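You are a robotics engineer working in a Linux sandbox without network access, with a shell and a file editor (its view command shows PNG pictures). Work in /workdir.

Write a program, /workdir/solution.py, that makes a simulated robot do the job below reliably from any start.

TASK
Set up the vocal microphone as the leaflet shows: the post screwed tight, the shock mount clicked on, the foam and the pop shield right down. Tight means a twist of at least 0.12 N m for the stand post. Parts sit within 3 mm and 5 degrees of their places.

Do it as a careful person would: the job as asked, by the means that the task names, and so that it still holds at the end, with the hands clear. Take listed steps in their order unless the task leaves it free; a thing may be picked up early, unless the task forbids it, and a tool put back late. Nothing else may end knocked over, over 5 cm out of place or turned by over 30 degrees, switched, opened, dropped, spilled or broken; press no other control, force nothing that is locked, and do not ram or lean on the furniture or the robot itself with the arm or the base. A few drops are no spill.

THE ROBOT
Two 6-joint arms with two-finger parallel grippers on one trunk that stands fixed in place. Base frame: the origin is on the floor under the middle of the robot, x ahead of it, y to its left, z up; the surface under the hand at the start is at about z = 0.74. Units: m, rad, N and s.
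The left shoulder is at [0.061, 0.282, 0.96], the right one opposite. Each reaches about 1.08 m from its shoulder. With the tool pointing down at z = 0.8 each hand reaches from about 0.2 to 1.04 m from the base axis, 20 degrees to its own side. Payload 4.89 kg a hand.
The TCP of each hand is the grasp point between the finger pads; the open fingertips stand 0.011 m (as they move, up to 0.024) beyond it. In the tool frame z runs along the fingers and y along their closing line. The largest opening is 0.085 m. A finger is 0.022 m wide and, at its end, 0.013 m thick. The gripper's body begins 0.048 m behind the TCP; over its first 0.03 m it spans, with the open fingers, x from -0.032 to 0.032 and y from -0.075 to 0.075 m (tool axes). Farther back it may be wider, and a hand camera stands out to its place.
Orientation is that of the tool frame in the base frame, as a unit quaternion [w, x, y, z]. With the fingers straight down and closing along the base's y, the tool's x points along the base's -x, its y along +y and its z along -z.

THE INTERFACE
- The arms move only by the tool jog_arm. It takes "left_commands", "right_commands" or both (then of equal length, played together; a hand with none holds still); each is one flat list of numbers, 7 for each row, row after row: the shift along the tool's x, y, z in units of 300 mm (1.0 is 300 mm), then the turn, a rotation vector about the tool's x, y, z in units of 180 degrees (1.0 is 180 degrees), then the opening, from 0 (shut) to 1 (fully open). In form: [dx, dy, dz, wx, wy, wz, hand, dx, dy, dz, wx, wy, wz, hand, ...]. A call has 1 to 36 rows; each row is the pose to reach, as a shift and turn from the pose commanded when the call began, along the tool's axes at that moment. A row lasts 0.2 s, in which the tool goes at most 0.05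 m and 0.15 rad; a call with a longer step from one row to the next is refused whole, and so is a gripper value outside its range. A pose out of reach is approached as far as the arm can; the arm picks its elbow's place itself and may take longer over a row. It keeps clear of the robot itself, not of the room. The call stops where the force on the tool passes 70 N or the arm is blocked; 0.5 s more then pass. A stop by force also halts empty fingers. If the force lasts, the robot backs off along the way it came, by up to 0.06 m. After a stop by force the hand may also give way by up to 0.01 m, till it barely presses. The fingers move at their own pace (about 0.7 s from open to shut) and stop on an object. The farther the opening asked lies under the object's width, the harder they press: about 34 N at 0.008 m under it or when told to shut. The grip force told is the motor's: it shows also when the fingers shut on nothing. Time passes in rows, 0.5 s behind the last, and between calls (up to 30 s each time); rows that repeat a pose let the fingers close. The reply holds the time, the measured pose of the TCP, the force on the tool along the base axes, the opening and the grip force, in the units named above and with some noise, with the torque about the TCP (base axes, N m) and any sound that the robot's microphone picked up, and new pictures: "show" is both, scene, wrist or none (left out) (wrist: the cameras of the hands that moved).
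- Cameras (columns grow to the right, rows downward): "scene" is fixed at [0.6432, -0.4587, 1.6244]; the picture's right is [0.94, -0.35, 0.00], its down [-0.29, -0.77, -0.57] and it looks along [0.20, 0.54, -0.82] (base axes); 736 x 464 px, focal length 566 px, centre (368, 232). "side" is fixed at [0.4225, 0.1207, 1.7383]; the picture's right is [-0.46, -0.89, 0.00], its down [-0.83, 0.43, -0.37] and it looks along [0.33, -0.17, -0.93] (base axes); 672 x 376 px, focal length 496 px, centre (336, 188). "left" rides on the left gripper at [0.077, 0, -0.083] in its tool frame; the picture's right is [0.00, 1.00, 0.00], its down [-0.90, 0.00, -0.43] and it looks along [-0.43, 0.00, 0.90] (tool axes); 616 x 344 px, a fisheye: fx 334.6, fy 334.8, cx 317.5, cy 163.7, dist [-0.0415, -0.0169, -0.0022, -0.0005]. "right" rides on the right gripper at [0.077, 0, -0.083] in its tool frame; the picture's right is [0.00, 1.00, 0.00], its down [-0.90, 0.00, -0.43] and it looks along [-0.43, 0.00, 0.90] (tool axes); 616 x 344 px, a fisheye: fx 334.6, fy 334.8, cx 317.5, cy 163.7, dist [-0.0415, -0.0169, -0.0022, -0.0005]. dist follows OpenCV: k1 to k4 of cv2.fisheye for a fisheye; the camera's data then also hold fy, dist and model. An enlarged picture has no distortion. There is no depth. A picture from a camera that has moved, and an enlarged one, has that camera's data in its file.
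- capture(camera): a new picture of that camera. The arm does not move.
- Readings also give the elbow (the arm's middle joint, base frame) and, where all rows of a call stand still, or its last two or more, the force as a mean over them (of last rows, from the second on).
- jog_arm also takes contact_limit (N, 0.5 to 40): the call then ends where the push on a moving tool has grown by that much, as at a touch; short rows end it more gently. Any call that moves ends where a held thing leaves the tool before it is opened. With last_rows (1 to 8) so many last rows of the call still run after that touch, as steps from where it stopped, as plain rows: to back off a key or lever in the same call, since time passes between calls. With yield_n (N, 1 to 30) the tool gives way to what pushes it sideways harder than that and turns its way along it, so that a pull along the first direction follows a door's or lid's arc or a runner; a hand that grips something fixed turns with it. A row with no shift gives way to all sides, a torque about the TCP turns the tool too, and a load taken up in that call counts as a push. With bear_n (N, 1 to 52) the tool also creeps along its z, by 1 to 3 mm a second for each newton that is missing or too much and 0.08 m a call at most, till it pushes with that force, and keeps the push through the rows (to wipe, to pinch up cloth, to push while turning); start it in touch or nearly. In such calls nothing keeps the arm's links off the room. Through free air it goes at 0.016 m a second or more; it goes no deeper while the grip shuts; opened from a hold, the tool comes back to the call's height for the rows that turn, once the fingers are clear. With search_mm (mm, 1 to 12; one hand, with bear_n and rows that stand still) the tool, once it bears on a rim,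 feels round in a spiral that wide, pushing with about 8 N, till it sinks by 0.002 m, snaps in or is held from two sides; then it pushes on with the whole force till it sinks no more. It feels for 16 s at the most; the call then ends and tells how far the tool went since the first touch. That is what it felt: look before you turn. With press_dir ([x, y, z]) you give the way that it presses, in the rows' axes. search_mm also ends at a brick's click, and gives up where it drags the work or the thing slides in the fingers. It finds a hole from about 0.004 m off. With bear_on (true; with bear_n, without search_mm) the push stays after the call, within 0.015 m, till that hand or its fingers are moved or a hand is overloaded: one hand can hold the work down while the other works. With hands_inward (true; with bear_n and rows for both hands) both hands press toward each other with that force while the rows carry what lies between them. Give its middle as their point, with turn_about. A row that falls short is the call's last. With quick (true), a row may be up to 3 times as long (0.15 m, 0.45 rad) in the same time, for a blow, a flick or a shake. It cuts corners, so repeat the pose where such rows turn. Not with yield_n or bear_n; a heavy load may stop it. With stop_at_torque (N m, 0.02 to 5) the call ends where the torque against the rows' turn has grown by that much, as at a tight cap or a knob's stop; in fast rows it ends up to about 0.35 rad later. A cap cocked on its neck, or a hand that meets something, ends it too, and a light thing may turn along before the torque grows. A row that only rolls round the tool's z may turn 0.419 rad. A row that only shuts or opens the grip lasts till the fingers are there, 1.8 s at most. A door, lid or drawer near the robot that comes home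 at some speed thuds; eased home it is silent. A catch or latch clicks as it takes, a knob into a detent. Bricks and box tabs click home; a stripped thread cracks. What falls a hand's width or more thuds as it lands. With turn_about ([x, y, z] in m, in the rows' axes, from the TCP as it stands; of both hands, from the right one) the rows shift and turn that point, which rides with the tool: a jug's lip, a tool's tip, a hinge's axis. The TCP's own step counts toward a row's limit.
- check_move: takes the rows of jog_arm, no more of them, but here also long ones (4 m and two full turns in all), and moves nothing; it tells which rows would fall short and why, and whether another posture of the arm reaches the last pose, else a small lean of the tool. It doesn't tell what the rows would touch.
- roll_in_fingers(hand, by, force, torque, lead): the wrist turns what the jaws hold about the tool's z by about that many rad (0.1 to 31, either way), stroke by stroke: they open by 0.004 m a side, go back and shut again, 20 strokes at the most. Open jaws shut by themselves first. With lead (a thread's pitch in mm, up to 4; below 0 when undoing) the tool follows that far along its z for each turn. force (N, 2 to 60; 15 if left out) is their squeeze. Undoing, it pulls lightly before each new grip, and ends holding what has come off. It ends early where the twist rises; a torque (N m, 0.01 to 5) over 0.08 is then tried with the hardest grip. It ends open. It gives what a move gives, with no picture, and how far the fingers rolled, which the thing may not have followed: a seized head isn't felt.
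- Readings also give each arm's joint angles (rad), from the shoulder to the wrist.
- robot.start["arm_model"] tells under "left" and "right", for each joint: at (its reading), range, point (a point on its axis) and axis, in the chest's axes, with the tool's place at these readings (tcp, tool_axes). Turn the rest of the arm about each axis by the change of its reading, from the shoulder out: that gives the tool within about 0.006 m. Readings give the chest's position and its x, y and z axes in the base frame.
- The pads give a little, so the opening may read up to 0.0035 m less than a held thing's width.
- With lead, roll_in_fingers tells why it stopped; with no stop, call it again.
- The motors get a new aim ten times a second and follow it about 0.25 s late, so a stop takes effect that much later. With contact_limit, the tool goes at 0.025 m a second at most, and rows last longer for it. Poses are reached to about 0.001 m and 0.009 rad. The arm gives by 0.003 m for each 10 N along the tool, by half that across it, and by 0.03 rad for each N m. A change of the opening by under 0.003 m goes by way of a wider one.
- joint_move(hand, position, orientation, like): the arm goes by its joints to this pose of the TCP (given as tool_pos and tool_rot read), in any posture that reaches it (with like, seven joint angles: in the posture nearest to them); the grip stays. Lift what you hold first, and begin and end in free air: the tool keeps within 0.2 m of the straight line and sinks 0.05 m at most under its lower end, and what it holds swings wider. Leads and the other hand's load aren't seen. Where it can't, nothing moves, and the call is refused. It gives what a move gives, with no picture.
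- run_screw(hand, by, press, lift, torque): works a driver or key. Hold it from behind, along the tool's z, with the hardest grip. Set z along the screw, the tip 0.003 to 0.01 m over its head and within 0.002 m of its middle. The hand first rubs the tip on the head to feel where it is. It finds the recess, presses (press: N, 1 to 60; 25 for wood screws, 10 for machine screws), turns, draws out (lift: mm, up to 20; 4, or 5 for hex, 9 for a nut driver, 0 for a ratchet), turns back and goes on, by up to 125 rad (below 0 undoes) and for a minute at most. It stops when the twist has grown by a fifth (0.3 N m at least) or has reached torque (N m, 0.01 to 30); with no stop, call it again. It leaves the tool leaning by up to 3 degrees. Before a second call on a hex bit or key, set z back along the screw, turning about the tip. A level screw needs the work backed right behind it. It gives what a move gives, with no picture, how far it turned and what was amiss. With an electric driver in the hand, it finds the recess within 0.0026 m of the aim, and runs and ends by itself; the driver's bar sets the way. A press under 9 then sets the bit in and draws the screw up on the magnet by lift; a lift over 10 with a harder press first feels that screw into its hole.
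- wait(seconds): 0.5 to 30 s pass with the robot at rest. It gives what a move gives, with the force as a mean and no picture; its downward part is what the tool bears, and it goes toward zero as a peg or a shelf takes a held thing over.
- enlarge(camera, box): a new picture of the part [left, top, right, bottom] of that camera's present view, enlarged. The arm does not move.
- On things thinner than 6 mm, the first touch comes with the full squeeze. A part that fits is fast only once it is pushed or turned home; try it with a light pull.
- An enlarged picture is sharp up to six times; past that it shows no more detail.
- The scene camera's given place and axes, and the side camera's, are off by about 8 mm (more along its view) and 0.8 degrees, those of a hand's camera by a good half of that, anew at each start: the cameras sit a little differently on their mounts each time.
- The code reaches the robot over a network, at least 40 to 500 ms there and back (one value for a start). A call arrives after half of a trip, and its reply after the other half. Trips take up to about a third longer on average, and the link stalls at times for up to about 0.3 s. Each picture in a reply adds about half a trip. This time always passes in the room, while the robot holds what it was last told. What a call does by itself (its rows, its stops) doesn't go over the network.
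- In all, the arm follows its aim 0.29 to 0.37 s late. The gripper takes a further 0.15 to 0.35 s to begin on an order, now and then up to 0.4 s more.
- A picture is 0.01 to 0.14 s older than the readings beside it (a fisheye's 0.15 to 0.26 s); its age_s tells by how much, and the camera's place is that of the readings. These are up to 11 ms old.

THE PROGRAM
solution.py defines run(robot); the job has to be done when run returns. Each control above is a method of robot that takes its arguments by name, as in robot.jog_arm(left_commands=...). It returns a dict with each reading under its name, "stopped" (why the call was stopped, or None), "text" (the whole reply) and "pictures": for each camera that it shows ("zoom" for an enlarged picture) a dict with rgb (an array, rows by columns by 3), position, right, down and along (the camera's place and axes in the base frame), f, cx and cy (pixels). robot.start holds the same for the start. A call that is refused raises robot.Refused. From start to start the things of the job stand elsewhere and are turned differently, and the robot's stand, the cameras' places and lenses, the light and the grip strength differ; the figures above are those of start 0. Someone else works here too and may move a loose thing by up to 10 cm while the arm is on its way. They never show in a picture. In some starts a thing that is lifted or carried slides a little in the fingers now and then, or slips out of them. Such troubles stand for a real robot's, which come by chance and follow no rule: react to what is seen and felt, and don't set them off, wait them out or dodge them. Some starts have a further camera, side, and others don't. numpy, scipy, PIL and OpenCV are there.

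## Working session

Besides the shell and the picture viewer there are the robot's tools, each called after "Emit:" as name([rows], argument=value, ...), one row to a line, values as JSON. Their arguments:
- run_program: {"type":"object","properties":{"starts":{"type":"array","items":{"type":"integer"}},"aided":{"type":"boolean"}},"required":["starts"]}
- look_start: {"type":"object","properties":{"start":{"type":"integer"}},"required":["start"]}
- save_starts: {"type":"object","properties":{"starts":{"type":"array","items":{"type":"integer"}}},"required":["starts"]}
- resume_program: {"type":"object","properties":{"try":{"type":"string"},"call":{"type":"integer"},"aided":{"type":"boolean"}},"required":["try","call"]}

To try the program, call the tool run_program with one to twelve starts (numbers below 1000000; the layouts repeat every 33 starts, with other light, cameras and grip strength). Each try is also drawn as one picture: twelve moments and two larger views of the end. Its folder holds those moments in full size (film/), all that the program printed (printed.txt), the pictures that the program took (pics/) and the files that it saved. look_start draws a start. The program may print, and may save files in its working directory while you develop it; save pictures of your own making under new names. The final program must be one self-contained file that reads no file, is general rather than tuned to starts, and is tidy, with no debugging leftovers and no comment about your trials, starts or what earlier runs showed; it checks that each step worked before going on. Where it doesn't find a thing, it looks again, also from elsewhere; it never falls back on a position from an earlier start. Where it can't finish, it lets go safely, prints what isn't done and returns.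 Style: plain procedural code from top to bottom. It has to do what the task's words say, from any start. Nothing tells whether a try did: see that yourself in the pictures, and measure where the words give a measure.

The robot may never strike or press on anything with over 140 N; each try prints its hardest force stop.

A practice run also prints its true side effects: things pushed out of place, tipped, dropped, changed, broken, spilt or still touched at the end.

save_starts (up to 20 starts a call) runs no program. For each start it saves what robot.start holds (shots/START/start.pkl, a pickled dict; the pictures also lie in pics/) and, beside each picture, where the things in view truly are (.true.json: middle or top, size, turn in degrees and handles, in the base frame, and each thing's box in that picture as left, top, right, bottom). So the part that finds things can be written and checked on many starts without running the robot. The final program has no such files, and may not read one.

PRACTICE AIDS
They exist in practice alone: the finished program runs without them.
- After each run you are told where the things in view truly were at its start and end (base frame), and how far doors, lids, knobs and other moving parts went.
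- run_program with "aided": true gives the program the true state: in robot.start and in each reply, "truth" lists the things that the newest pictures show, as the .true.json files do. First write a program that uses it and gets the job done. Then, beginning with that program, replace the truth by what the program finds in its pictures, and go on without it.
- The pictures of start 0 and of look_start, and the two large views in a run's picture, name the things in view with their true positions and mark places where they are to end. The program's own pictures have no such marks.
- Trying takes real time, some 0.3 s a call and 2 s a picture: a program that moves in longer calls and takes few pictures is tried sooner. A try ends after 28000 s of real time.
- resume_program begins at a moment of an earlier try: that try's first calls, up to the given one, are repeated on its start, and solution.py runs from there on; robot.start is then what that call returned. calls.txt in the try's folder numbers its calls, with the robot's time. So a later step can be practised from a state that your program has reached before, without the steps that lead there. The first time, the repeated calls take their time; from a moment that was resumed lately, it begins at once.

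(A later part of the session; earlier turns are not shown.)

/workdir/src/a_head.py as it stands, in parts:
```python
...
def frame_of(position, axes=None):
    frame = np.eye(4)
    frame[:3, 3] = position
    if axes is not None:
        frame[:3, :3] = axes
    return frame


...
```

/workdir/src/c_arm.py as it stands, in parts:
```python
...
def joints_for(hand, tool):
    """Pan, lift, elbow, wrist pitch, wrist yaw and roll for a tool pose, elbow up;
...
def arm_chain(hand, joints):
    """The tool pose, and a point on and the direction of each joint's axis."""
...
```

```bash
cd /workdir; ls; ls runs; echo; cat src/a_head.py src/c_arm.py; echo ------; cat devlib.py; echo -----; cat solution.py
```

```text
__pycache__
cal7.npy
devlib.py
fit0.py
kin.py
lst.py
mont.py
off.py
pics
rect.py
runs
shots
solution.py
src
start0
t.py
v
003_start0
004_start1
005_start1
006_start1
007_start1
008_start1
009_start1
010_start1
010_start17

from itertools import combinations, product

import cv2
import numpy as np
from numpy.linalg import inv, norm
from scipy import ndimage
from scipy.optimize import least_squares
from scipy.spatial import cKDTree
from scipy.spatial.transform import Rotation

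MM = 0.001
UP = np.array([0.0, 0.0, 1.0])
RAY_STEPS = np.array([1, 2, 3.5, 5, 7, 10, 13, 17, 22, 28, 35, 43, 52, 64, 80, 100, 130, 160, 190]) * MM


# ---------------------------------------------------------------- frames

def unit(v):
    return v / np.maximum(norm(v, axis=-1, keepdims=True), 1e-12)


def turn(vector):
    return Rotation.from_rotvec(vector).as_matrix()


def frame_of(position, axes=None):
    frame = np.eye(4)
    frame[:3, 3] = position
    if axes is not None:
        frame[:3, :3] = axes
    return frame


def to_world(frame, points):
    return points @ frame[:3, :3].T + frame[:3, 3]


def to_local(frame, points):
    return (points - frame[:3, 3]) @ frame[:3, :3]


# ---------------------------------------------------------------- arm kinematics

SIDE = dict(left=1, right=-1)
UPPER_ARM, FOREARM, WRIST_SIDE, WRIST_STEP, WRIST_TO_TCP = 0.425, 0.3922, 0.1333, 0.0997, 0.2417
JOINT_LOW = np.array([-1.6, -0.9, 0.3, -0.9, 0.45, -2.9])
JOINT_HIGH = np.array([1.6, 1.7, 2.6, 4.5, 2.7, 2.9])


def shoulder_of(hand):
    return np.array([0.06, 0.42 * SIDE[hand], 0.96])


def joints_for(hand, tool):
    """Pan, lift, elbow, wrist pitch, wrist yaw and roll for a tool pose, elbow up;
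    an elbow angle of zero means out of reach."""
    x, y, z = tool[:3, :3].T
    wrist = tool[:3, 3] - WRIST_TO_TCP * z - shoulder_of(hand)
    pan = np.arctan2(wrist[1], wrist[0]) + SIDE[hand] * np.arcsin(min(1, WRIST_SIDE / norm(wrist[:2])))
    out, across = np.array([np.cos(pan), np.sin(pan), 0]), np.array([-np.sin(pan), np.cos(pan), 0])
    step = unit(np.cross(z, across))
    wrist = wrist - WRIST_STEP * step
    span = np.hypot(wrist @ out, wrist[2])
    elbow = np.arccos(np.clip((span ** 2 - UPPER_ARM ** 2 - FOREARM ** 2) / (2 * UPPER_ARM * FOREARM), -1, 1))
    lift = np.arctan2(wrist @ out, wrist[2]) - np.arctan2(FOREARM * np.sin(elbow), UPPER_ARM + FOREARM * np.cos(elbow))
    pitch = np.arctan2(step[2], step @ out) + lift + elbow
    return np.array([pan, lift, elbow, pitch, np.arccos(np.clip(z @ across, -1, 1)), np.arctan2(step @ y, -step @ x)])


def arm_chain(hand, joints):
    """The tool pose, and a point on and the direction of each joint's axis."""
    pan, lift, elbow, pitch, yaw, roll = joints
    out, across = np.array([np.cos(pan), np.sin(pan), 0]), np.array([-np.sin(pan), np.cos(pan), 0])
    shoulder = shoulder_of(hand)
    bend = shoulder + UPPER_ARM * (np.sin(lift) * out + np.cos(lift) * UP)
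    end = bend + FOREARM * (np.sin(lift + elbow) * out + np.cos(lift + elbow) * UP)
    step = np.cos(pitch - lift - elbow) * out + np.sin(pitch - lift - elbow) * UP
    wrist = end - SIDE[hand] * WRIST_SIDE * across + WRIST_STEP * step
    z = np.cos(yaw) * across + np.sin(yaw) * np.cross(across, step)
    x = -np.cos(roll) * step - np.sin(roll) * np.cross(step, z)
    tool = frame_of(wrist + WRIST_TO_TCP * z, np.c_[x, np.cross(z, x), z])
    return tool, np.array([shoulder, shoulder, bend, end, wrist, wrist]), np.array([UP, across, across, across, step, z])


def reachable(joints):
    return bool(np.all((joints > JOINT_LOW) & (joints < JOINT_HIGH)))
------
import numpy as np, pickle
from scipy.spatial.transform import Rotation as Rot
np.set_printoptions(precision=4,suppress=True,linewidth=160)
S={}
def A(*a): return np.array(a,float)
def begin(robot):
    S['robot']=robot; S['r']=robot.start; S['open']={h:min(1,robot.start[h+'_opening']/0.085) for h in('left','right')}; S['T']={}; note(robot.start)
def note(r):
    if 'left_tool_pos' in r or 'right_tool_pos' in r:
        S['r']={**S['r'],**r}
    tr=r.get('truth')
    if tr:
        for t in (tr['things'] if isinstance(tr,dict) else tr): S['T'][t['name']]=t
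    return r
def pose(h):
    r=S['r']; q=r[h+'_tool_rot']
    return np.array(r[h+'_tool_pos']),Rot.from_quat([*q[1:],q[0]]).as_matrix()
def down(yaw,tilt=0):
    return Rot.from_euler('z',yaw,degrees=True).as_matrix()@Rot.from_euler('y',-tilt,degrees=True).as_matrix()@np.diag([-1.,1,-1])
def brief(h,r,tag=''):
    p,R=pose(h); t=r['text']
    extra=[l[:150] for l in t.split("\n") if not l.startswith(("left","right","chest","time_s","stopped"))]
    print(tag,'t',S['r']['time_s'],'p',p,'z',R[:,2],'F',S['r'][h+'_wrist_force'],'T',S['r'][h+'_ft_torque'],'o',S['r'][h+'_opening'],S['r'][h+'_grip_force'],"stop",str(r["stopped"])[:90],extra)
def go(h,p=None,R=None,o=None,step=0.04,astep=0.13,hold=0,tag=None,**kw):
    p0,R0=pose(h)
    p=p0 if p is None else np.array(p,float); R=R0 if R is None else R
    if o is not None: S['open'][h]=o
    while True:
        p0,R0=pose(h)
        d=R0.T@(p-p0); w=Rot.from_matrix(R0.T@R).as_rotvec()
        n=max(1,int(np.ceil(max(np.linalg.norm(d)/step,np.linalg.norm(w)/astep))))
        m=min(n,36-hold)
        rows=[]
        for k in list(range(1,m+1))+[m]*hold: rows+=[*(d*k/n/0.3),*(w*k/n/np.pi),S['open'][h]]
        r=note(S['robot'].jog_arm(**{h+'_commands':[float(x) for x in rows]},**kw))
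        if m==n or r['stopped']: break
    if tag is not None: brief(h,r,tag)
    return r
def still(h,n=2,o=None,tag=None,**kw):
    if o is not None: S['open'][h]=o
    r=note(S['robot'].jog_arm(**{h+'_commands':[0,0,0,0,0,0,float(S['open'][h])]*n},**kw))
    if tag is not None: brief(h,r,tag)
    return r
def project(c,P):
    X=(np.atleast_2d(P)-c['position'])@np.array([c['right'],c['down'],c['along']]).T
    if c.get('model')=='fisheye':
        r=np.hypot(X[:,0],X[:,1]); th=np.arctan2(r,X[:,2]); k=c['dist']
        s=th*(1+k[0]*th**2+k[1]*th**4+k[2]*th**6+k[3]*th**8)/np.maximum(r,1e-9)
        return np.c_[c['cx']+c['f']*X[:,0]*s,c['cy']+c['fy']*X[:,1]*s]
    return np.c_[c['cx']+c['f']*X[:,0]/X[:,2],c['cy']+c['f']*X[:,1]/X[:,2]]
def cam(name):
    if name not in S:
        S[name]=S['robot'].start if name in S['robot'].start['pictures'] else {**S['r'],**S['robot'].capture(camera=name)}
    st=S[name]; c=dict(st['pictures'][name])
    if name in('left','right'):
        q=st[name+'_tool_rot']; R0=Rot.from_quat([*q[1:],q[0]]).as_matrix(); p0=np.array(st[name+'_tool_pos'])
        p,R=pose(name); D=R@R0.T
        c['position']=p+D@(c['position']-p0)
        for k in('right','down','along'): c[k]=D@c[k]
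    return c
def zoom(name,P,size):
    c=cam(name); u,v=project(c,P)[0]; H,W=c['rgb'].shape[:2]
    hh=max(size/2*c['f']/np.linalg.norm(np.array(P)-c['position']),H/12); hw=hh*W/H
    hh=min(hh,H/2);hw=min(hw,W/2)
    u=np.clip(u,hw,W-hw);v=np.clip(v,hh,H-hh)
    return note(S['robot'].enlarge(camera=name,box=[int(u-hw),int(v-hh),int(u+hw),int(v+hh)]))
def T(n):
    return next(t for k,t in S['T'].items() if n in k)
CAM_AT=A(0.077,0,-0.083)
def look_pose(C,P,flip=False):
    """tool pose with the camera at C looking at P, tool y level"""
    al=A(*P)-A(*C); al/=np.linalg.norm(al)
    yaw=np.degrees(np.arctan2(al[1],al[0])); t=np.degrees(np.arccos(-al[2]))
    R=down(yaw+180,-t-25.5) if flip else down(yaw,t-25.5)
    return A(*C)-R@CAM_AT,R
def ik(h,p,R):
    s=1 if h=='right' else -1
    W=p-0.242*R[:,2]; d=W[:2]-A(0.06,-0.42*s); D=np.linalg.norm(d)
    pan=np.arctan2(d[1],d[0])-s*np.arcsin(0.127/D)
    u=A(np.cos(pan),np.sin(pan),0); n=A(-u[1],u[0],0)
    a=np.cross(R[:,2],n); sa=np.linalg.norm(a); a/=sa
    W1=W-0.1*a-0.127*s*n-A(0.06,-0.42*s,0.96)
    return dict(reach=np.linalg.norm(W1),sing=sa,w1z=W1[2]+0.96,roll=np.arctan2(a@R[:,1],-a@R[:,0]))
def to(h,p,R,**kw):
    r=go(h,p,R,hold=1,**kw); q,Q=pose(h)
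    e=np.linalg.norm(q-p)
    if e>0.004 or r['stopped']: print('SHORT',h,p,q,r['text'][-300:])
    return r
def shot(h,box): return note(S['robot'].enlarge(camera=h,box=box))
exec(open('/workdir/src/a_head.py').read()); exec(open('/workdir/src/c_arm.py').read())
def tool(h): return frame_of(*pose(h))
def jto(h,T,o=None,hold=1):
    if o is not None: S['open'][h]=o
    q0,q1=joints_for(h,tool(h)),joints_for(h,T); n=1
    while True:
        P=[arm_chain(h,q0+(q1-q0)*k/n)[0] for k in range(n+1)]
        if all(norm((b-a)[:3,3])<0.042 and Rot.from_matrix(a[:3,:3].T@b[:3,:3]).magnitude()<0.13 for a,b in zip(P,P[1:])): break
        n+=1
    P=P[1:]+[P[-1]]*hold
    for k in range(0,len(P),20):
        I=inv(tool(h)); rows=[]
        for X in P[k:k+20]:
            D=I@X; rows+=[*(D[:3,3]/0.3),*(Rot.from_matrix(D[:3,:3]).as_rotvec()/np.pi),S['open'][h]]
        r=note(S['robot'].jog_arm(**{h+'_commands':[float(v) for v in rows]}))
    if norm((tool(h)-T)[:3,3])>0.004 or r['stopped']: print('SHORT',h,r['text'][-500:])
    return r
-----
import sys; sys.path.insert(0,'/workdir')
from devlib import *
def park(h):
    jto(h,frame_of(A(0.42,0.5*SIDE[h],1.15),down(0)))
def run(robot):
    begin(robot); rng=np.random.default_rng(1)
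    park('left'); c=A(*T('stand base')['centre'])*0.5+A(*T('vocal')['centre'])*0.5; c[2]=0.752
    for h in('right','left'):
        L=[]
        while len(L)<16:
            R=Rot.from_rotvec([*rng.normal(0,0.35,2),0]).as_matrix()@down(rng.uniform(-180,180))
            v=R@A(-np.sin(0.25),0,np.cos(0.25)); C=c-v*rng.uniform(0.36,0.46); X=frame_of(C-R@CAM_AT,R); q=joints_for(h,X)
            if reachable(q) and X[2,3]>1.05 and R[2,2]<-0.75 and C[2]>1.07 and X[0,3]<0.85: L.append((q[5],X))
        for _,X in sorted(L,key=lambda t:t[0]):
            r=jto(h,X); shot(h,[158,0,458,200]); open('log.txt','a').write(str((h,joints_for(h,tool(h)).round(3).tolist(),r[h+'_joint angles']))+'\n')
        park(h)
```

```bash
cd /workdir; cat src/b_shapes.py; echo ------; cat fit0.py; echo -----; cat off.py; echo ----; cat lst.py; cat mont.py
```

```text
# ---------------------------------------------------------------- shapes

def turned(outline, creases=(), frame=None):
    """A solid of revolution from its (radius, height) outline in mm, bottom first."""
    outline = np.array(outline, float)
    low = outline[:, 1].min() - 20
    size = (int(4 * (outline[:, 1].max() + 20 - low)), int(4 * (outline[:, 0].max() + 20)))
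    solid = np.zeros(size, np.uint8)
    cv2.fillPoly(solid, [np.round((outline - [0, low]) * 64).astype(np.int32)], 1, shift=4)
    depth = (cv2.distanceTransform(1 - solid, cv2.DIST_L2, 5)
             - cv2.distanceTransform(solid, cv2.DIST_L2, 5)) / 4000
    return dict(outline=outline * MM, creases=creases, depth=depth, low=low * MM,
                frame=np.eye(4) if frame is None else frame)


def block(middle, size, hollow=False):
    """A box in mm; a hollow one is cut out of the other pieces."""
    return dict(half=np.array(size) * MM / 2, hollow=hollow, frame=frame_of(np.array(middle) * MM))


def distance_to(pieces, points):
    """Signed distance from points, in the shape's own frame, to its surface."""
    result = np.full(points.shape[:-1], 1.0)
    for piece in pieces:
        local = to_local(piece['frame'], points)
        if 'half' in piece:
            over = np.abs(local) - piece['half']
            gap = norm(np.maximum(over, 0), axis=-1) + np.minimum(over.max(-1), 0)
        else:
            table = piece['depth']
            row, col = (local[..., 2] - piece['low']) * 4000, np.hypot(local[..., 0], local[..., 1]) * 4000
            i, j = np.clip(row, 0, len(table) - 1), np.minimum(col, table.shape[1] - 1)
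            gap = table[(i + 0.5).astype(int), (j + 0.5).astype(int)] + np.hypot(row - i, col - j) / 4000
        result = np.maximum(result, -gap) if piece.get('hollow') else np.minimum(result, gap)
    return result


def line_points(a, b, spacing):
    count = max(1, round(norm(b - a) / spacing))
    points = a + np.outer((np.arange(count) + 0.5) / count, b - a)
    return points, np.tile(unit(b - a), (count, 1))


def piece_edges(piece, eye, spacing):
    """Points and tangents of the lines that a piece may show from the eye, in its own frame."""
    if 'half' in piece:
        corners = np.array(list(product((-1, 1), repeat=3))) * piece['half']
        return [line_points(a, b, spacing) for a, b in combinations(corners, 2) if (a != b).sum() == 1]
    outline, edges = piece['outline'], []
    normals = unit(np.diff(outline, axis=0)[:, ::-1] * [1, -1])
    reach, bearing = max(np.hypot(*eye[:2]), 1e-6), np.arctan2(eye[1], eye[0])
    # A face of the outline looks at the eye where slope * cos(angle) exceeds its level.
    slope, level = normals[:, 0] * reach, (normals * (outline[:-1] - [0, eye[2]])).sum(1)
    for k, (radius, height) in enumerate(outline[:-1]):
        if abs(level[k]) < slope[k]:
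            for angle in bearing + np.arccos(level[k] / slope[k]) * np.array([-1, 1]):
                a, b = (np.array([r * np.cos(angle), r * np.sin(angle), z]) for r, z in outline[k:k + 2])
                edges.append(line_points(a, b, spacing))
        if radius > 0:
            angles = np.linspace(0, 2 * np.pi, max(12, round(2 * np.pi * radius / spacing)), endpoint=False)
            if k not in piece['creases']:
                angles = angles[(slope[k] * np.cos(angles) > level[k]) != (slope[k - 1] * np.cos(angles) > level[k - 1])]
            c, s = np.cos(angles + bearing), np.sin(angles + bearing)
            edges.append((np.c_[radius * c, radius * s, height + 0 * c], np.c_[-s, c, 0 * c]))
    return edges


def visible_edges(pieces, eye, spacing):
    """Edge points that the eye sees, their normals across the line of sight (pointing out
    of the shape on its outline), and which of them lie on the outline."""
    points, tangents = [], []
    for piece in pieces:
        for p, t in piece_edges(piece, to_local(piece['frame'], eye), spacing):
            points.append(to_world(piece['frame'], p))
            tangents.append(t @ piece['frame'][:3, :3].T)
    points, tangents = np.concatenate(points), np.concatenate(tangents)
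    sight = unit(eye - points)
    across = np.cross(tangents, sight)
    ray = points[:, None] + sight[:, None] * RAY_STEPS[:, None]
    keep = (norm(across, axis=1) > 0.15) & (distance_to(pieces, ray).min(1) > -0.25 * MM)
    keep &= np.abs(distance_to(pieces, points)) < 0.6 * MM
    points, sight, across = points[keep], sight[keep], unit(across[keep])
    line = points[:, None] + sight[:, None] * np.r_[0, RAY_STEPS, -RAY_STEPS][:, None]
    plus, minus = (distance_to(pieces, line + s * across[:, None]).min(1) for s in (MM, -MM))
    return points, across * np.where(plus < minus, -1, 1)[:, None], np.maximum(plus, minus) > 0.4 * MM
------
exec(open('src/a_head.py').read()); exec(open('src/b_shapes.py').read())
from off import *
SH=dict(
 base=[turned([(0,0),(70,0),(70,8),(68,10.5),(55,14),(35,18.5),(14,21.5),(4.6,21.5),(4.6,32.5),(4,33.5),(0,33.5)],creases=(9,)),block((-57,0,24),(15,23,20)),block((-57,0,26),(6.6,12.6,16.2),True)],
 post=[turned([(0,0),(11,0),(11,16),(8,19),(8,60),(4.9,60),(4.9,75),(4,76),(0,76)],creases=(2,3,4))],
 mount=[turned([(0,0),(12,0),(12,18),(23,21),(23,31),(29.5,31),(29.5,43),(23,43),(23,52),(19.5,52),(19.5,24),(0,24)])],
 mic=[turned([(0,0),(18,0),(19,1),(19,57),(19,62),(19,78),(19,112),(16.5,120),(11,124.5),(0,126)],creases=(3,4,5))],
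 foam=[turned([(0,55),(19.5,55),(19.5,0),(28,0),(28,56),(26.5,62),(21.5,66),(11,68.5),(0,69)],creases=(2,))])
def measure(c,pieces,T,reach,spacing=0.003,only=None):
    eye=to_local(T,c['C']); P,N,out=visible_edges(pieces,eye,spacing)
    P=to_world(T,P); N=N@T[:3,:3].T
    px=norm(T[:3,3]-c['C'])/c['f']; n=int(reach/px)+3; ts=np.arange(-n,n+1)*px*0.7
    along=np.cross(N,unit(P-c['C']))
    prof=0
    for s in(-1.5,0,1.5):
        uv=(proj(c,P[:,None]+N[:,None]*ts[:,None]+along[:,None]*s*px)-0.5).astype(np.float32)
        prof=prof+cv2.remap(c['rgb'].astype(np.float32),uv[...,0],uv[...,1],cv2.INTER_LINEAR)/3
    ok=((uv>2)&(uv<613)).all((1,2))
    g=norm(ndimage.gaussian_filter1d(prof,1.2,axis=1,order=1,mode='nearest'),axis=2)
    pk=(g[:,1:-1]>=g[:,:-2])&(g[:,1:-1]>g[:,2:])
    w=g[:,1:-1]*pk*np.exp(-(ts[1:-1]/reach)**2)
    k=w.argmax(1)+1; i=np.arange(len(k)); a,b,d=g[i,k-1],g[i,k],g[i,k+1]
    t=ts[k]+0.5*(a-d)/np.minimum(a-2*b+d,-1e-6)*px*0.7
    ok&=(w.max(1)>3)
    return P[ok],N[ok],t[ok],b[ok],out[ok]
def fit(V,pieces,T,dof=(0,1,2,3,4,5),reaches=(6,6,4,3,2,1.5,1,1)):
    T=T.copy()
    for reach in reaches:
        reach*=MM; H=np.eye(6)*1e-9;g=np.zeros(6)
        for c in V:
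            P,N,t,s,out=measure(c,pieces,T,reach)
            J=np.c_[N,np.cross(P-T[:3,3],N)]; w=np.minimum(s,15)/15/(1+(t/reach*3)**2)
            H+=J.T@(J*w[:,None]); g+=J.T@(w*t)
        x=np.zeros(6); d=list(dof); x[d]=np.linalg.solve(H[np.ix_(d,d)]+np.diag([1e-3]*3+[1e-5]*3)[np.ix_(d,d)],g[d])
        T[:3,3]+=x[:3]; T[:3,:3]=turn(x[3:])@T[:3,:3]
    return T
def draw(c,pieces,T,size=300,half=None):
    P,N,out=visible_edges(pieces,to_local(T,c['C']),0.002); uv=proj(c,to_world(T,P))
    m=(uv.min(0)+uv.max(0))/2; h=np.ptp(uv,axis=0).max()*0.6; s=size/2/h
    im=cv2.warpAffine(c['rgb'],np.array([[s,0,size/2-s*(m[0]-0.5)-0.5],[0,s,size/2-s*(m[1]-0.5)-0.5]]),(size,size),flags=cv2.INTER_CUBIC)
    for p,o in zip((uv-m)*s+size/2-0.5,out): cv2.circle(im,tuple(np.round(p*16).astype(int).tolist()),12,(0,255,0) if o else (255,0,255),-1,cv2.LINE_AA,4)
    return im
T1=dict(base=frame_of((0.640,0.147,0.752),turn([0,0,np.radians(-65)])),post=frame_of((0.679,-0.145,0.74)),mount=frame_of((0.745,-0.056,0.752)),mic=frame_of((0.848,-0.013,0.752)),foam=frame_of((0.801,0.1,0.752)))
if __name__=='__main__':
    fs=sorted(glob.glob('runs/007_start1/pics/*zoom.png'))
    V=[load(f,'right' if i<5 else 'left') for i,f in enumerate(fs[:10])]
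    x=np.load('cal7.npy')
    for use in(0,1):
      for c in V:
        corr(c,use*(x[:6] if c['hand']=='left' else x[6:]))
        print(c['hand'],*[np.round((fit([c],SH[n],T1[n],dof=(0,1),reaches=(10,10,6,6,4,3,2,1.5,1))-T1[n])[:2,3]*1000,1) for n in('base','mount','foam')])
      print()
-----
import json,glob,numpy as np,cv2
from PIL import Image
from scipy.spatial.transform import Rotation as Rot
from scipy.optimize import least_squares
np.set_printoptions(precision=4,suppress=True,linewidth=160)
def load(f,hand=None):
    c=json.load(open(f[:-4]+'.json')); c['rgb']=np.array(Image.open(f).convert('RGB'))
    c['C0']=np.array(c['position']); R=np.array([c['right'],c['down'],c['along']]).T; c['R0']=Rot.from_matrix(R).as_matrix(); c['hand']=hand; c['file']=f
    c['C'],c['R']=c['C0'],c['R0']
    return c
def corr(c,d):
    c['R']=c['R0']@Rot.from_rotvec(d[:3]).as_matrix(); c['C']=c['C0']+c['R0']@d[3:6]
def rays(c,uv,fs=1,off=0):
    d=np.c_[(uv[:,0]-c['cx']+off)/c['f']/fs,(uv[:,1]-c['cy']+off)/c['f']/fs,np.ones(len(uv))]@c['R'].T
    return d/np.linalg.norm(d,axis=1,keepdims=True)
def proj(c,P):
    X=(np.asarray(P)-c['C'])@c['R']; return np.stack([c['cx']+c['f']*X[...,0]/X[...,2],c['cy']+c['f']*X[...,1]/X[...,2]],-1)
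def calib(V,extra=False,verbose=True):
    sift=cv2.SIFT_create(2500,contrastThreshold=0.02,enable_precise_upscale=True)
    for c in V:
        k,d=sift.detectAndCompute(cv2.cvtColor(c['rgb'],cv2.COLOR_RGB2GRAY),None)
        c['uv']=np.array([p.pt for p in k]); d=np.sqrt(d/d.sum(1,keepdims=True)); c['d']=d
    M=[]
    for i,a in enumerate(V):
        for b in V[i+1:]:
            ra,rb=rays(a,a['uv']),rays(b,b['uv']); t=b['C']-a['C']; n=np.cross(ra,t); n/=np.linalg.norm(n,axis=1,keepdims=True)
            s=a['d']@b['d'].T; s[np.abs(n@rb.T)>0.05]=0
            j=s.argmax(1); top=np.partition(s,-2,axis=1)[:,-2:]; dd=np.sqrt(np.maximum(2-2*top,0))
            ok=(dd[:,1]<0.75*dd[:,0])&(s.argmax(0)[j]==np.arange(len(j)))&(dd[:,1]<0.45)
            if ok.sum()>8 and np.linalg.norm(t)>0.04: M.append((a,b,a['uv'][ok],b['uv'][j[ok]]))
    def res(x):
        for c in V: corr(c,x[:6] if c['hand']=='left' else x[6:12])
        o=[]
        for a,b,ua,ub in M:
            fs=lambda c:1+(x[12+(c['hand']=='left')] if extra else 0)
            ra,rb=rays(a,ua,fs(a)),rays(b,ub,fs(b)); t=b['C']-a['C']
            na,nb=np.cross(t,ra),np.cross(t,rb)
            o.append((na*rb).sum(1)/np.sqrt((na**2).sum(1)+(nb**2).sum(1))*400)
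        return np.r_[np.concatenate(o),x[:12]/0.02]
    x=np.zeros(14 if extra else 12)
    for sc in(3,1,0.4):
        r=least_squares(res,x,loss='cauchy',f_scale=sc,x_scale=0.01); x=r.x
    e=res(x)
    if verbose: print(len(M),len(e),np.median(abs(e)),(abs(e)<1).mean(),'\n',x*1000,'\n sd',np.sqrt(np.diag(np.linalg.inv(r.jac.T@r.jac)))*0.3*1000)
    return x,M
if __name__=='__main__':
    fs=sorted(glob.glob('runs/007_start1/pics/*zoom.png'))
    V=[load(f,'right' if i<5 else 'left') for i,f in enumerate(fs[:10])]
    import time;t=time.time()
    x,M=calib(V); print(time.time()-t); np.save('cal7.npy',x)
    for c in V: corr(c,np.zeros(6))
    calib(V,True)
    for c in V: corr(c,np.zeros(6))
    calib(V[:5])
    for c in V: corr(c,np.zeros(6))
    calib(V[5:])
    for c in V: corr(c,x[:6] if c['hand']=='left' else x[6:12])
    P=[]
    for a,b,ua,ub in M:
        ra,rb=rays(a,ua),rays(b,ub); t=b['C']-a['C']; n=np.cross(ra,rb); n2=(n*n).sum(1)
        sa=(np.cross(t,rb)*n).sum(1)/n2; gap=abs(n@t)/np.sqrt(n2)
        P.append((a['C']+ra*sa[:,None])[(gap<0.001)&(n2>0.05)&(sa>0.1)])
    P=np.concatenate(P); print(len(P)); h,e=np.histogram(P[:,2],np.arange(0.73,0.81,0.001)); print([(round(float(a),3),int(b)) for a,b in zip(e,h) if b>8])
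    im=np.zeros((900,1000,3),np.uint8)
    for p in P:
        if p[2]>0.7: cv2.circle(im,(int((0.5-p[1])*1000),int((1.35-p[0])*1000)),2,[int(v) for v in cv2.applyColorMap(np.uint8([[np.clip((p[2]-0.73)*900,0,255)]]),cv2.COLORMAP_JET)[0,0]],-1)
    cv2.imwrite('v/a.png',im)
----
import json,glob,pickle,sys
def truth(s):
    T={}
    for f in glob.glob(f'shots/{s}/pics/*.true.json'):
        for t in json.load(open(f))['things']:
            T[t['name']]=t
    return T
if __name__=='__main__':
  for s in range(33):
    T=truth(s)
    o=f'{s:2d} '
    for n in ['round stand base','stand post','shock mount','vocal microphone','foam windscreen','pop shield']:
        t=T.get(n)
        o+= '%.2f %5.2f %.3f t%3d|'%(*t['centre'],t['tilt']) if t else 'None|'
    print(o)
import sys
from PIL import Image, ImageDraw
def mont(files,out,cols=2,w=None):
    ims=[Image.open(f).convert('RGB') for f in files]
    if w: ims=[i.resize((w,int(i.height*w/i.width)),Image.LANCZOS) for i in ims]
    W=max(i.width for i in ims);H=max(i.height for i in ims)
    rows=(len(ims)+cols-1)//cols
    M=Image.new('RGB',(W*cols,H*rows))
    d=ImageDraw.Draw(M)
    for k,i in enumerate(ims):
        M.paste(i,(k%cols*W,k//cols*H)); d.text((k%cols*W+3,k//cols*H+3),'/'.join(files[k].split('/')[-3::2]),fill=(255,255,0))
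    M.save(out)
if __name__=='__main__':
    mont(sys.argv[4:],sys.argv[1],int(sys.argv[2]),int(sys.argv[3]) or None)
```

```bash
cd /workdir; python lst.py; cat > t.py <<'E'
exec(open('src/a_head.py').read()); exec(open('src/c_arm.py').read())
rng=np.random.default_rng(0)
for k in range(3):
    q=rng.uniform([-.5,0,1,1,1,-2],[.5,.5,2,2,2,2]); T=arm_chain('right',q)[0]; print(q.round(3),joints_for('right',T).round(3))
T=frame_of([0.5316, -0.1777, 1.0343],np.diag([-1.,1,-1])); print(joints_for('right',T))
E
python t.py; ls runs/007_start1/pics | head -50
```

```text
 0 0.66  0.02 0.769 t  0|0.60 -0.14 0.778 t  0|0.78 -0.17 0.766 t  0|0.89 -0.21 0.762 t 87|0.87  0.30 0.768 t 90|0.80  0.20 0.864 t  1|
 1 0.64  0.15 0.769 t  0|0.68 -0.14 0.778 t  0|0.74 -0.06 0.778 t  0|0.85 -0.01 0.814 t  0|0.80  0.10 0.786 t  0|0.80  0.20 0.864 t  1|
 2 0.60  0.16 0.769 t  0|0.62  0.05 0.790 t  0|0.73 -0.09 0.766 t  0|0.88  0.06 0.814 t  0|0.84 -0.10 0.780 t 13|0.79  0.26 0.864 t  1|
 3 0.75  0.21 0.769 t  0|0.75 -0.05 0.778 t  0|0.83  0.10 0.778 t  0|0.94  0.03 0.814 t  0|0.80  0.37 0.774 t  0|0.84  0.31 0.864 t  1|
 4 0.62  0.14 0.769 t  0|0.69 -0.14 0.778 t  0|0.76 -0.07 0.778 t  0|0.98 -0.08 0.759 t 90|0.59 -0.09 0.786 t  0|0.82  0.19 0.864 t  1|
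 5 0.69  0.07 0.769 t  0|0.59  0.02 0.778 t  0|0.76 -0.12 0.766 t  0|0.90  0.03 0.814 t  0|0.90  0.13 0.786 t  0|0.84  0.23 0.864 t  1|
 6 0.69  0.08 0.769 t  0|0.67 -0.09 0.790 t  0|0.79 -0.13 0.778 t  0|0.95 -0.04 0.814 t  0|0.88  0.08 0.786 t  0|0.87  0.18 0.864 t  1|
 7 0.63  0.26 0.769 t  0|0.59  0.04 0.790 t  0|0.74 -0.04 0.766 t  0|0.91  0.07 0.814 t  0|0.65  0.12 0.786 t  0|0.79  0.30 0.864 t  1|
 8 0.68  0.12 0.769 t  0|0.67  0.03 0.790 t  0|0.75 -0.10 0.766 t  0|0.90 -0.03 0.814 t  0|0.88  0.17 0.786 t  0|0.81  0.27 0.864 t  1|
 9 0.65  0.12 0.769 t  0|0.62 -0.18 0.778 t  0|0.70 -0.21 0.766 t  0|0.81 -0.21 0.802 t  0|0.78  0.02 0.786 t  0|0.81  0.14 0.864 t  1|
10 0.67  0.02 0.769 t  0|0.73 -0.17 0.790 t  0|0.82 -0.26 0.778 t  0|0.91 -0.24 0.814 t  0|0.83  0.14 0.774 t  0|0.84  0.05 0.864 t  1|
11 0.82 -0.01 0.769 t  0|0.69 -0.24 0.778 t  0|0.76 -0.25 0.766 t  0|0.96 -0.20 0.797 t 43|0.78  0.20 0.774 t  0|0.79  0.10 0.864 t  1|
12 0.64  0.21 0.769 t  0|0.61  0.04 0.790 t  0|0.70 -0.12 0.766 t  0|0.82 -0.04 0.814 t  0|0.81  0.12 0.786 t  0|0.80  0.27 0.864 t  1|
13 0.65  0.06 0.769 t  0|0.69 -0.17 0.778 t  0|0.77 -0.12 0.778 t  0|0.89 -0.22 0.762 t 90|0.86  0.09 0.786 t  0|0.80  0.20 0.864 t  1|
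14 0.84  0.03 0.769 t  0|0.70 -0.21 0.778 t  0|0.79 -0.15 0.778 t  0|0.96 -0.16 0.814 t  0|0.88 -0.21 0.774 t  0|0.89  0.16 0.864 t  1|
15 0.77  0.13 0.769 t  0|0.67 -0.10 0.778 t  0|0.77 -0.05 0.778 t  0|0.88 -0.07 0.814 t  0|0.95  0.04 0.786 t  0|0.85  0.25 0.864 t  1|
16 0.71  0.26 0.769 t  0|0.66 -0.11 0.778 t  0|0.82 -0.07 0.778 t  0|0.95 -0.16 0.762 t 89|0.86  0.02 0.786 t  0|0.85  0.25 0.864 t  1|
17 0.71  0.05 0.769 t  0|0.62 -0.16 0.778 t  0|0.69 -0.14 0.766 t  0|0.88 -0.03 0.814 t  0|0.89  0.11 0.786 t  0|0.80  0.20 0.864 t  1|
18 0.64  0.09 0.769 t  0|0.67 -0.21 0.778 t  0|0.71 -0.11 0.778 t  0|0.89 -0.03 0.814 t  0|0.89  0.12 0.786 t  0|0.79  0.19 0.864 t  1|
19 0.62  0.09 0.769 t  0|0.57 -0.06 0.790 t  0|0.72 -0.17 0.778 t  0|0.81 -0.08 0.814 t  0|0.79  0.23 0.774 t  0|0.80  0.15 0.864 t  1|
20 0.65  0.10 0.769 t  0|0.57 -0.06 0.778 t  0|0.73 -0.06 0.778 t  0|0.89  0.03 0.814 t  0|0.80  0.31 0.774 t  0|0.82  0.24 0.864 t  1|
21 0.66  0.18 0.769 t  0|0.60 -0.01 0.778 t  0|0.77 -0.12 0.763 t 61|0.91  0.01 0.814 t  0|0.87  0.18 0.786 t  0|0.85  0.25 0.864 t  1|
22 0.67  0.08 0.769 t  0|0.62 -0.22 0.778 t  0|0.69 -0.13 0.778 t  0|0.97 -0.12 0.795 t 47|0.84 -0.08 0.786 t  0|0.80  0.16 0.864 t  1|
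23 0.64  0.09 0.769 t  0|0.66 -0.07 0.790 t  0|0.78 -0.03 0.778 t  0|0.91 -0.02 0.814 t  0|0.82  0.30 0.774 t  0|0.80  0.23 0.864 t  1|
24 0.72 -0.05 0.769 t  0|0.75 -0.27 0.778 t  0|0.87 -0.20 0.778 t  0|0.97 -0.24 0.802 t  0|0.79  0.11 0.786 t  0|0.90  0.10 0.864 t  1|
25 0.62  0.05 0.769 t  0|0.62 -0.20 0.778 t  0|0.69 -0.20 0.763 t 61|0.83 -0.07 0.814 t  0|0.84  0.05 0.786 t  0|0.80  0.15 0.864 t  1|
26 0.78  0.08 0.769 t  0|0.57 -0.05 0.790 t  0|0.73 -0.07 0.778 t  0|0.83 -0.10 0.814 t  0|0.63 -0.06 0.786 t  0|0.80  0.22 0.864 t  1|
27 0.64  0.06 0.769 t  0|0.61 -0.17 0.790 t  0|0.73 -0.22 0.766 t  0|0.91 -0.07 0.814 t  0|0.68 -0.13 0.786 t  0|0.80  0.15 0.864 t  1|
28 0.70  0.08 0.769 t  0|0.70 -0.23 0.778 t  0|0.83 -0.14 0.778 t  0|0.89 -0.20 0.802 t  0|0.92  0.13 0.786 t  0|0.85  0.18 0.864 t  1|
29 0.66  0.05 0.769 t  0|0.61 -0.10 0.778 t  0|0.70 -0.09 0.766 t  0|0.89  0.06 0.814 t  0|0.92 -0.10 0.780 t 16|0.85  0.25 0.864 t  1|
30 0.65  0.17 0.769 t  0|0.67  0.00 0.790 t  0|0.77 -0.00 0.778 t  0|0.91 -0.03 0.814 t  0|0.77 -0.12 0.774 t  0|0.80  0.27 0.864 t  1|
31 0.61  0.16 0.769 t  0|0.67 -0.17 0.778 t  0|0.73 -0.15 0.763 t 60|0.90 -0.20 0.762 t 87|0.75  0.06 0.786 t  0|0.79  0.21 0.864 t  1|
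32 0.61  0.02 0.769 t  0|0.58 -0.12 0.790 t  0|0.71 -0.21 0.766 t  0|0.81 -0.17 0.814 t  0|0.89  0.14 0.786 t  0|0.79  0.14 0.864 t  1|
[0.137 0.135 1.041 1.017 1.813 1.651] [ 0.137  0.135  1.041  1.017  1.813 -1.651]
[ 0.107  0.365  1.544  1.935  1.816 -1.989] [0.107 0.365 1.544 1.935 1.816 1.989]
[0.357 0.017 1.73  1.176 1.863 0.166] [ 0.357  0.017  1.73   1.176  1.863 -0.166]
[0.22047328 0.08546643 1.76284236 1.8483088  1.57079633 0.22047328]
000_left.json
000_left.png
000_right.json
000_right.png
000_scene.json
000_scene.png
000_side.json
000_side.png
003_zoom.json
003_zoom.png
006_zoom.json
006_zoom.png
008_zoom.json
008_zoom.png
011_zoom.json
011_zoom.png
013_zoom.json
013_zoom.png
017_zoom.json
017_zoom.png
020_zoom.json
020_zoom.png
022_zoom.json
022_zoom.png
025_zoom.json
025_zoom.png
027_zoom.json
027_zoom.png
032_zoom.json
032_zoom.png
034_zoom.json
034_zoom.png
035_zoom.json
035_zoom.png
036_zoom.json
036_zoom.png
037_zoom.json
037_zoom.png
038_zoom.json
038_zoom.png
039_zoom.json
039_zoom.png
045_zoom.json
045_zoom.png
048_zoom.json
048_zoom.png
050_zoom.json
050_zoom.png
054_zoom.json
054_zoom.png
```

View /workdir/start0/pics/000_scene.png

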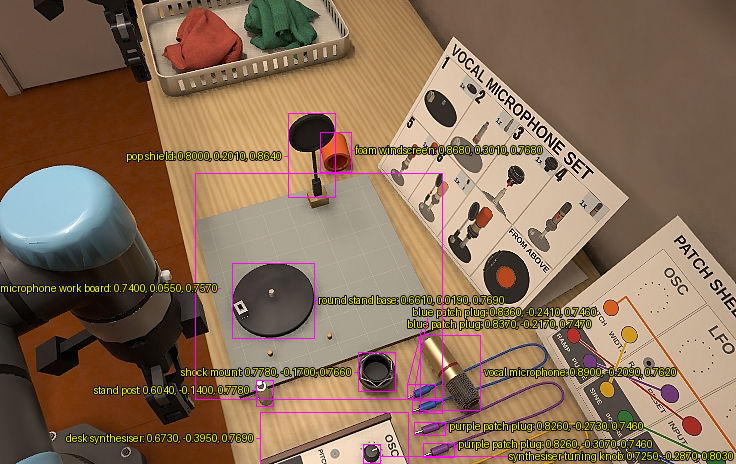

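```bash
cd /workdir; sed -i 's/x = -np.cos(roll) \* step - np.sin(roll) \* np.cross(step, z)/x = np.sin(roll) * np.cross(step, z) - np.cos(roll) * step/' src/c_arm.py; python t.py; rm -rf __pycache__
```

```text
[0.137 0.135 1.041 1.017 1.813 1.651] [0.137 0.135 1.041 1.017 1.813 1.651]
[ 0.107  0.365  1.544  1.935  1.816 -1.989] [ 0.107  0.365  1.544  1.935  1.816 -1.989]
[0.357 0.017 1.73  1.176 1.863 0.166] [0.357 0.017 1.73  1.176 1.863 0.166]
[0.22047328 0.08546643 1.76284236 1.8483088  1.57079633 0.22047328]
```

Emit:
run_program(starts=[1,17], aided=true)

```text
start 1: the program ran to its end; ended at 90 s after 70 calls; force stops 0; side effects: none; picture: runs/011_start1/film.png
truly, at the start (base frame, m): round stand base middle [0.64, 0.147, 0.769], turned -65.0 degrees; vocal microphone middle [0.848, -0.013, 0.814], turned -92.0 degrees; foam windscreen middle [0.801, 0.1, 0.786], turned 135.0 degrees; pop shield middle [0.8, 0.201, 0.864], turned -90.0 degrees; stand post middle [0.679, -0.145, 0.778], turned -165.0 degrees; shock mount middle [0.745, -0.056, 0.778], turned -152.0 degrees; synthesiser tuning knob middle [0.725, -0.287, 0.803], turned to -0.0 degrees (shut -135.0, open 135.0); microphone work board middle [0.74, 0.055, 0.757], turned -90.0 degrees; synthesiser speed knob middle [0.725, -0.359, 0.803], turned to -0.0 degrees (shut -135.0, open 135.0); desk synthesiser middle [0.673, -0.395, 0.769], turned -90.0 degrees; synthesiser brightness knob middle [0.725, -0.431, 0.803], turned to -0.0 degrees (shut -135.0, open 135.0)
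truly, at the end (base frame, m): round stand base middle [0.64, 0.147, 0.769], turned -65.0 degrees; vocal microphone middle [0.848, -0.013, 0.814], turned -92.0 degrees; foam windscreen middle [0.801, 0.1, 0.786], turned 135.0 degrees; pop shield middle [0.8, 0.201, 0.864], turned -90.0 degrees; stand post middle [0.679, -0.145, 0.778], turned -165.0 degrees; shock mount middle [0.745, -0.056, 0.778], turned -152.0 degrees
truly, parts that move: synthesiser tuning knob turns from -135 (shut) to 135 (open) degrees: -0 at the start, -0 to -0 on the way, -0 at the end; synthesiser speed knob turns from -135 (shut) to 135 (open) degrees: -0 at the start, -0 to -0 on the way, -0 at the end; synthesiser brightness knob turns from -135 (shut) to 135 (open) degrees: -0 at the start, -0 to -0 on the way, -0 at the end

start 17: the program ran to its end; ended at 87 s after 71 calls; force stops 0; side effects: none; picture: runs/011_start17/film.png
truly, at the start (base frame, m): round stand base middle [0.709, 0.054, 0.769], turned 95.0 degrees; vocal microphone middle [0.883, -0.028, 0.814], turned 6.0 degrees; foam windscreen middle [0.893, 0.113, 0.786], turned 35.0 degrees; pop shield middle [0.8, 0.201, 0.864], turned -90.0 degrees; stand post middle [0.619, -0.161, 0.778], turned 165.0 degrees; shock mount middle [0.69, -0.145, 0.766], turned 125.0 degrees; synthesiser tuning knob middle [0.725, -0.287, 0.803], turned to -0.0 degrees (shut -135.0, open 135.0); synthesiser speed knob middle [0.725, -0.359, 0.803], turned to -0.0 degrees (shut -135.0, open 135.0); microphone work board middle [0.74, 0.055, 0.757], turned -90.0 degrees; desk synthesiser middle [0.673, -0.395, 0.769], turned -90.0 degrees; synthesiser brightness knob middle [0.725, -0.431, 0.803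], turned to -0.0 degrees (shut -135.0, open 135.0); blue patch plug middle [0.826, -0.203, 0.746], turned -90.0 degrees; blue patch plug middle [0.826, -0.237, 0.746], turned -90.0 degrees; purple patch plug middle [0.826, -0.273, 0.746], turned -90.0 degrees; synthesiser loudness knob middle [0.725, -0.503, 0.803], turned to -0.0 degrees (shut -135.0, open 135.0); purple patch plug middle [0.826, -0.307, 0.746], turned -90.0 degrees
truly, at the end (base frame, m): round stand base middle [0.709, 0.054, 0.769], turned 95.0 degrees; vocal microphone middle [0.883, -0.028, 0.814], turned 6.0 degrees; foam windscreen middle [0.893, 0.113, 0.786], turned 35.0 degrees; pop shield middle [0.8, 0.201, 0.864], turned -90.0 degrees; stand post middle [0.619, -0.161, 0.778], turned 165.0 degrees; shock mount middle [0.69, -0.145, 0.766], turned 125.0 degrees
truly, parts that move: synthesiser tuning knob turns from -135 (shut) to 135 (open) degrees: -0 at the start, -0 to -0 on the way, -0 at the end; synthesiser speed knob turns from -135 (shut) to 135 (open) degrees: -0 at the start, -0 to -0 on the way, -0 at the end; synthesiser brightness knob turns from -135 (shut) to 135 (open) degrees: -0 at the start, -0 to -0 on the way, -0 at the end; synthesiser loudness knob turns from -135 (shut) to 135 (open) degrees: -0 at the start, -0 to -0 on the way, -0 at the end
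```

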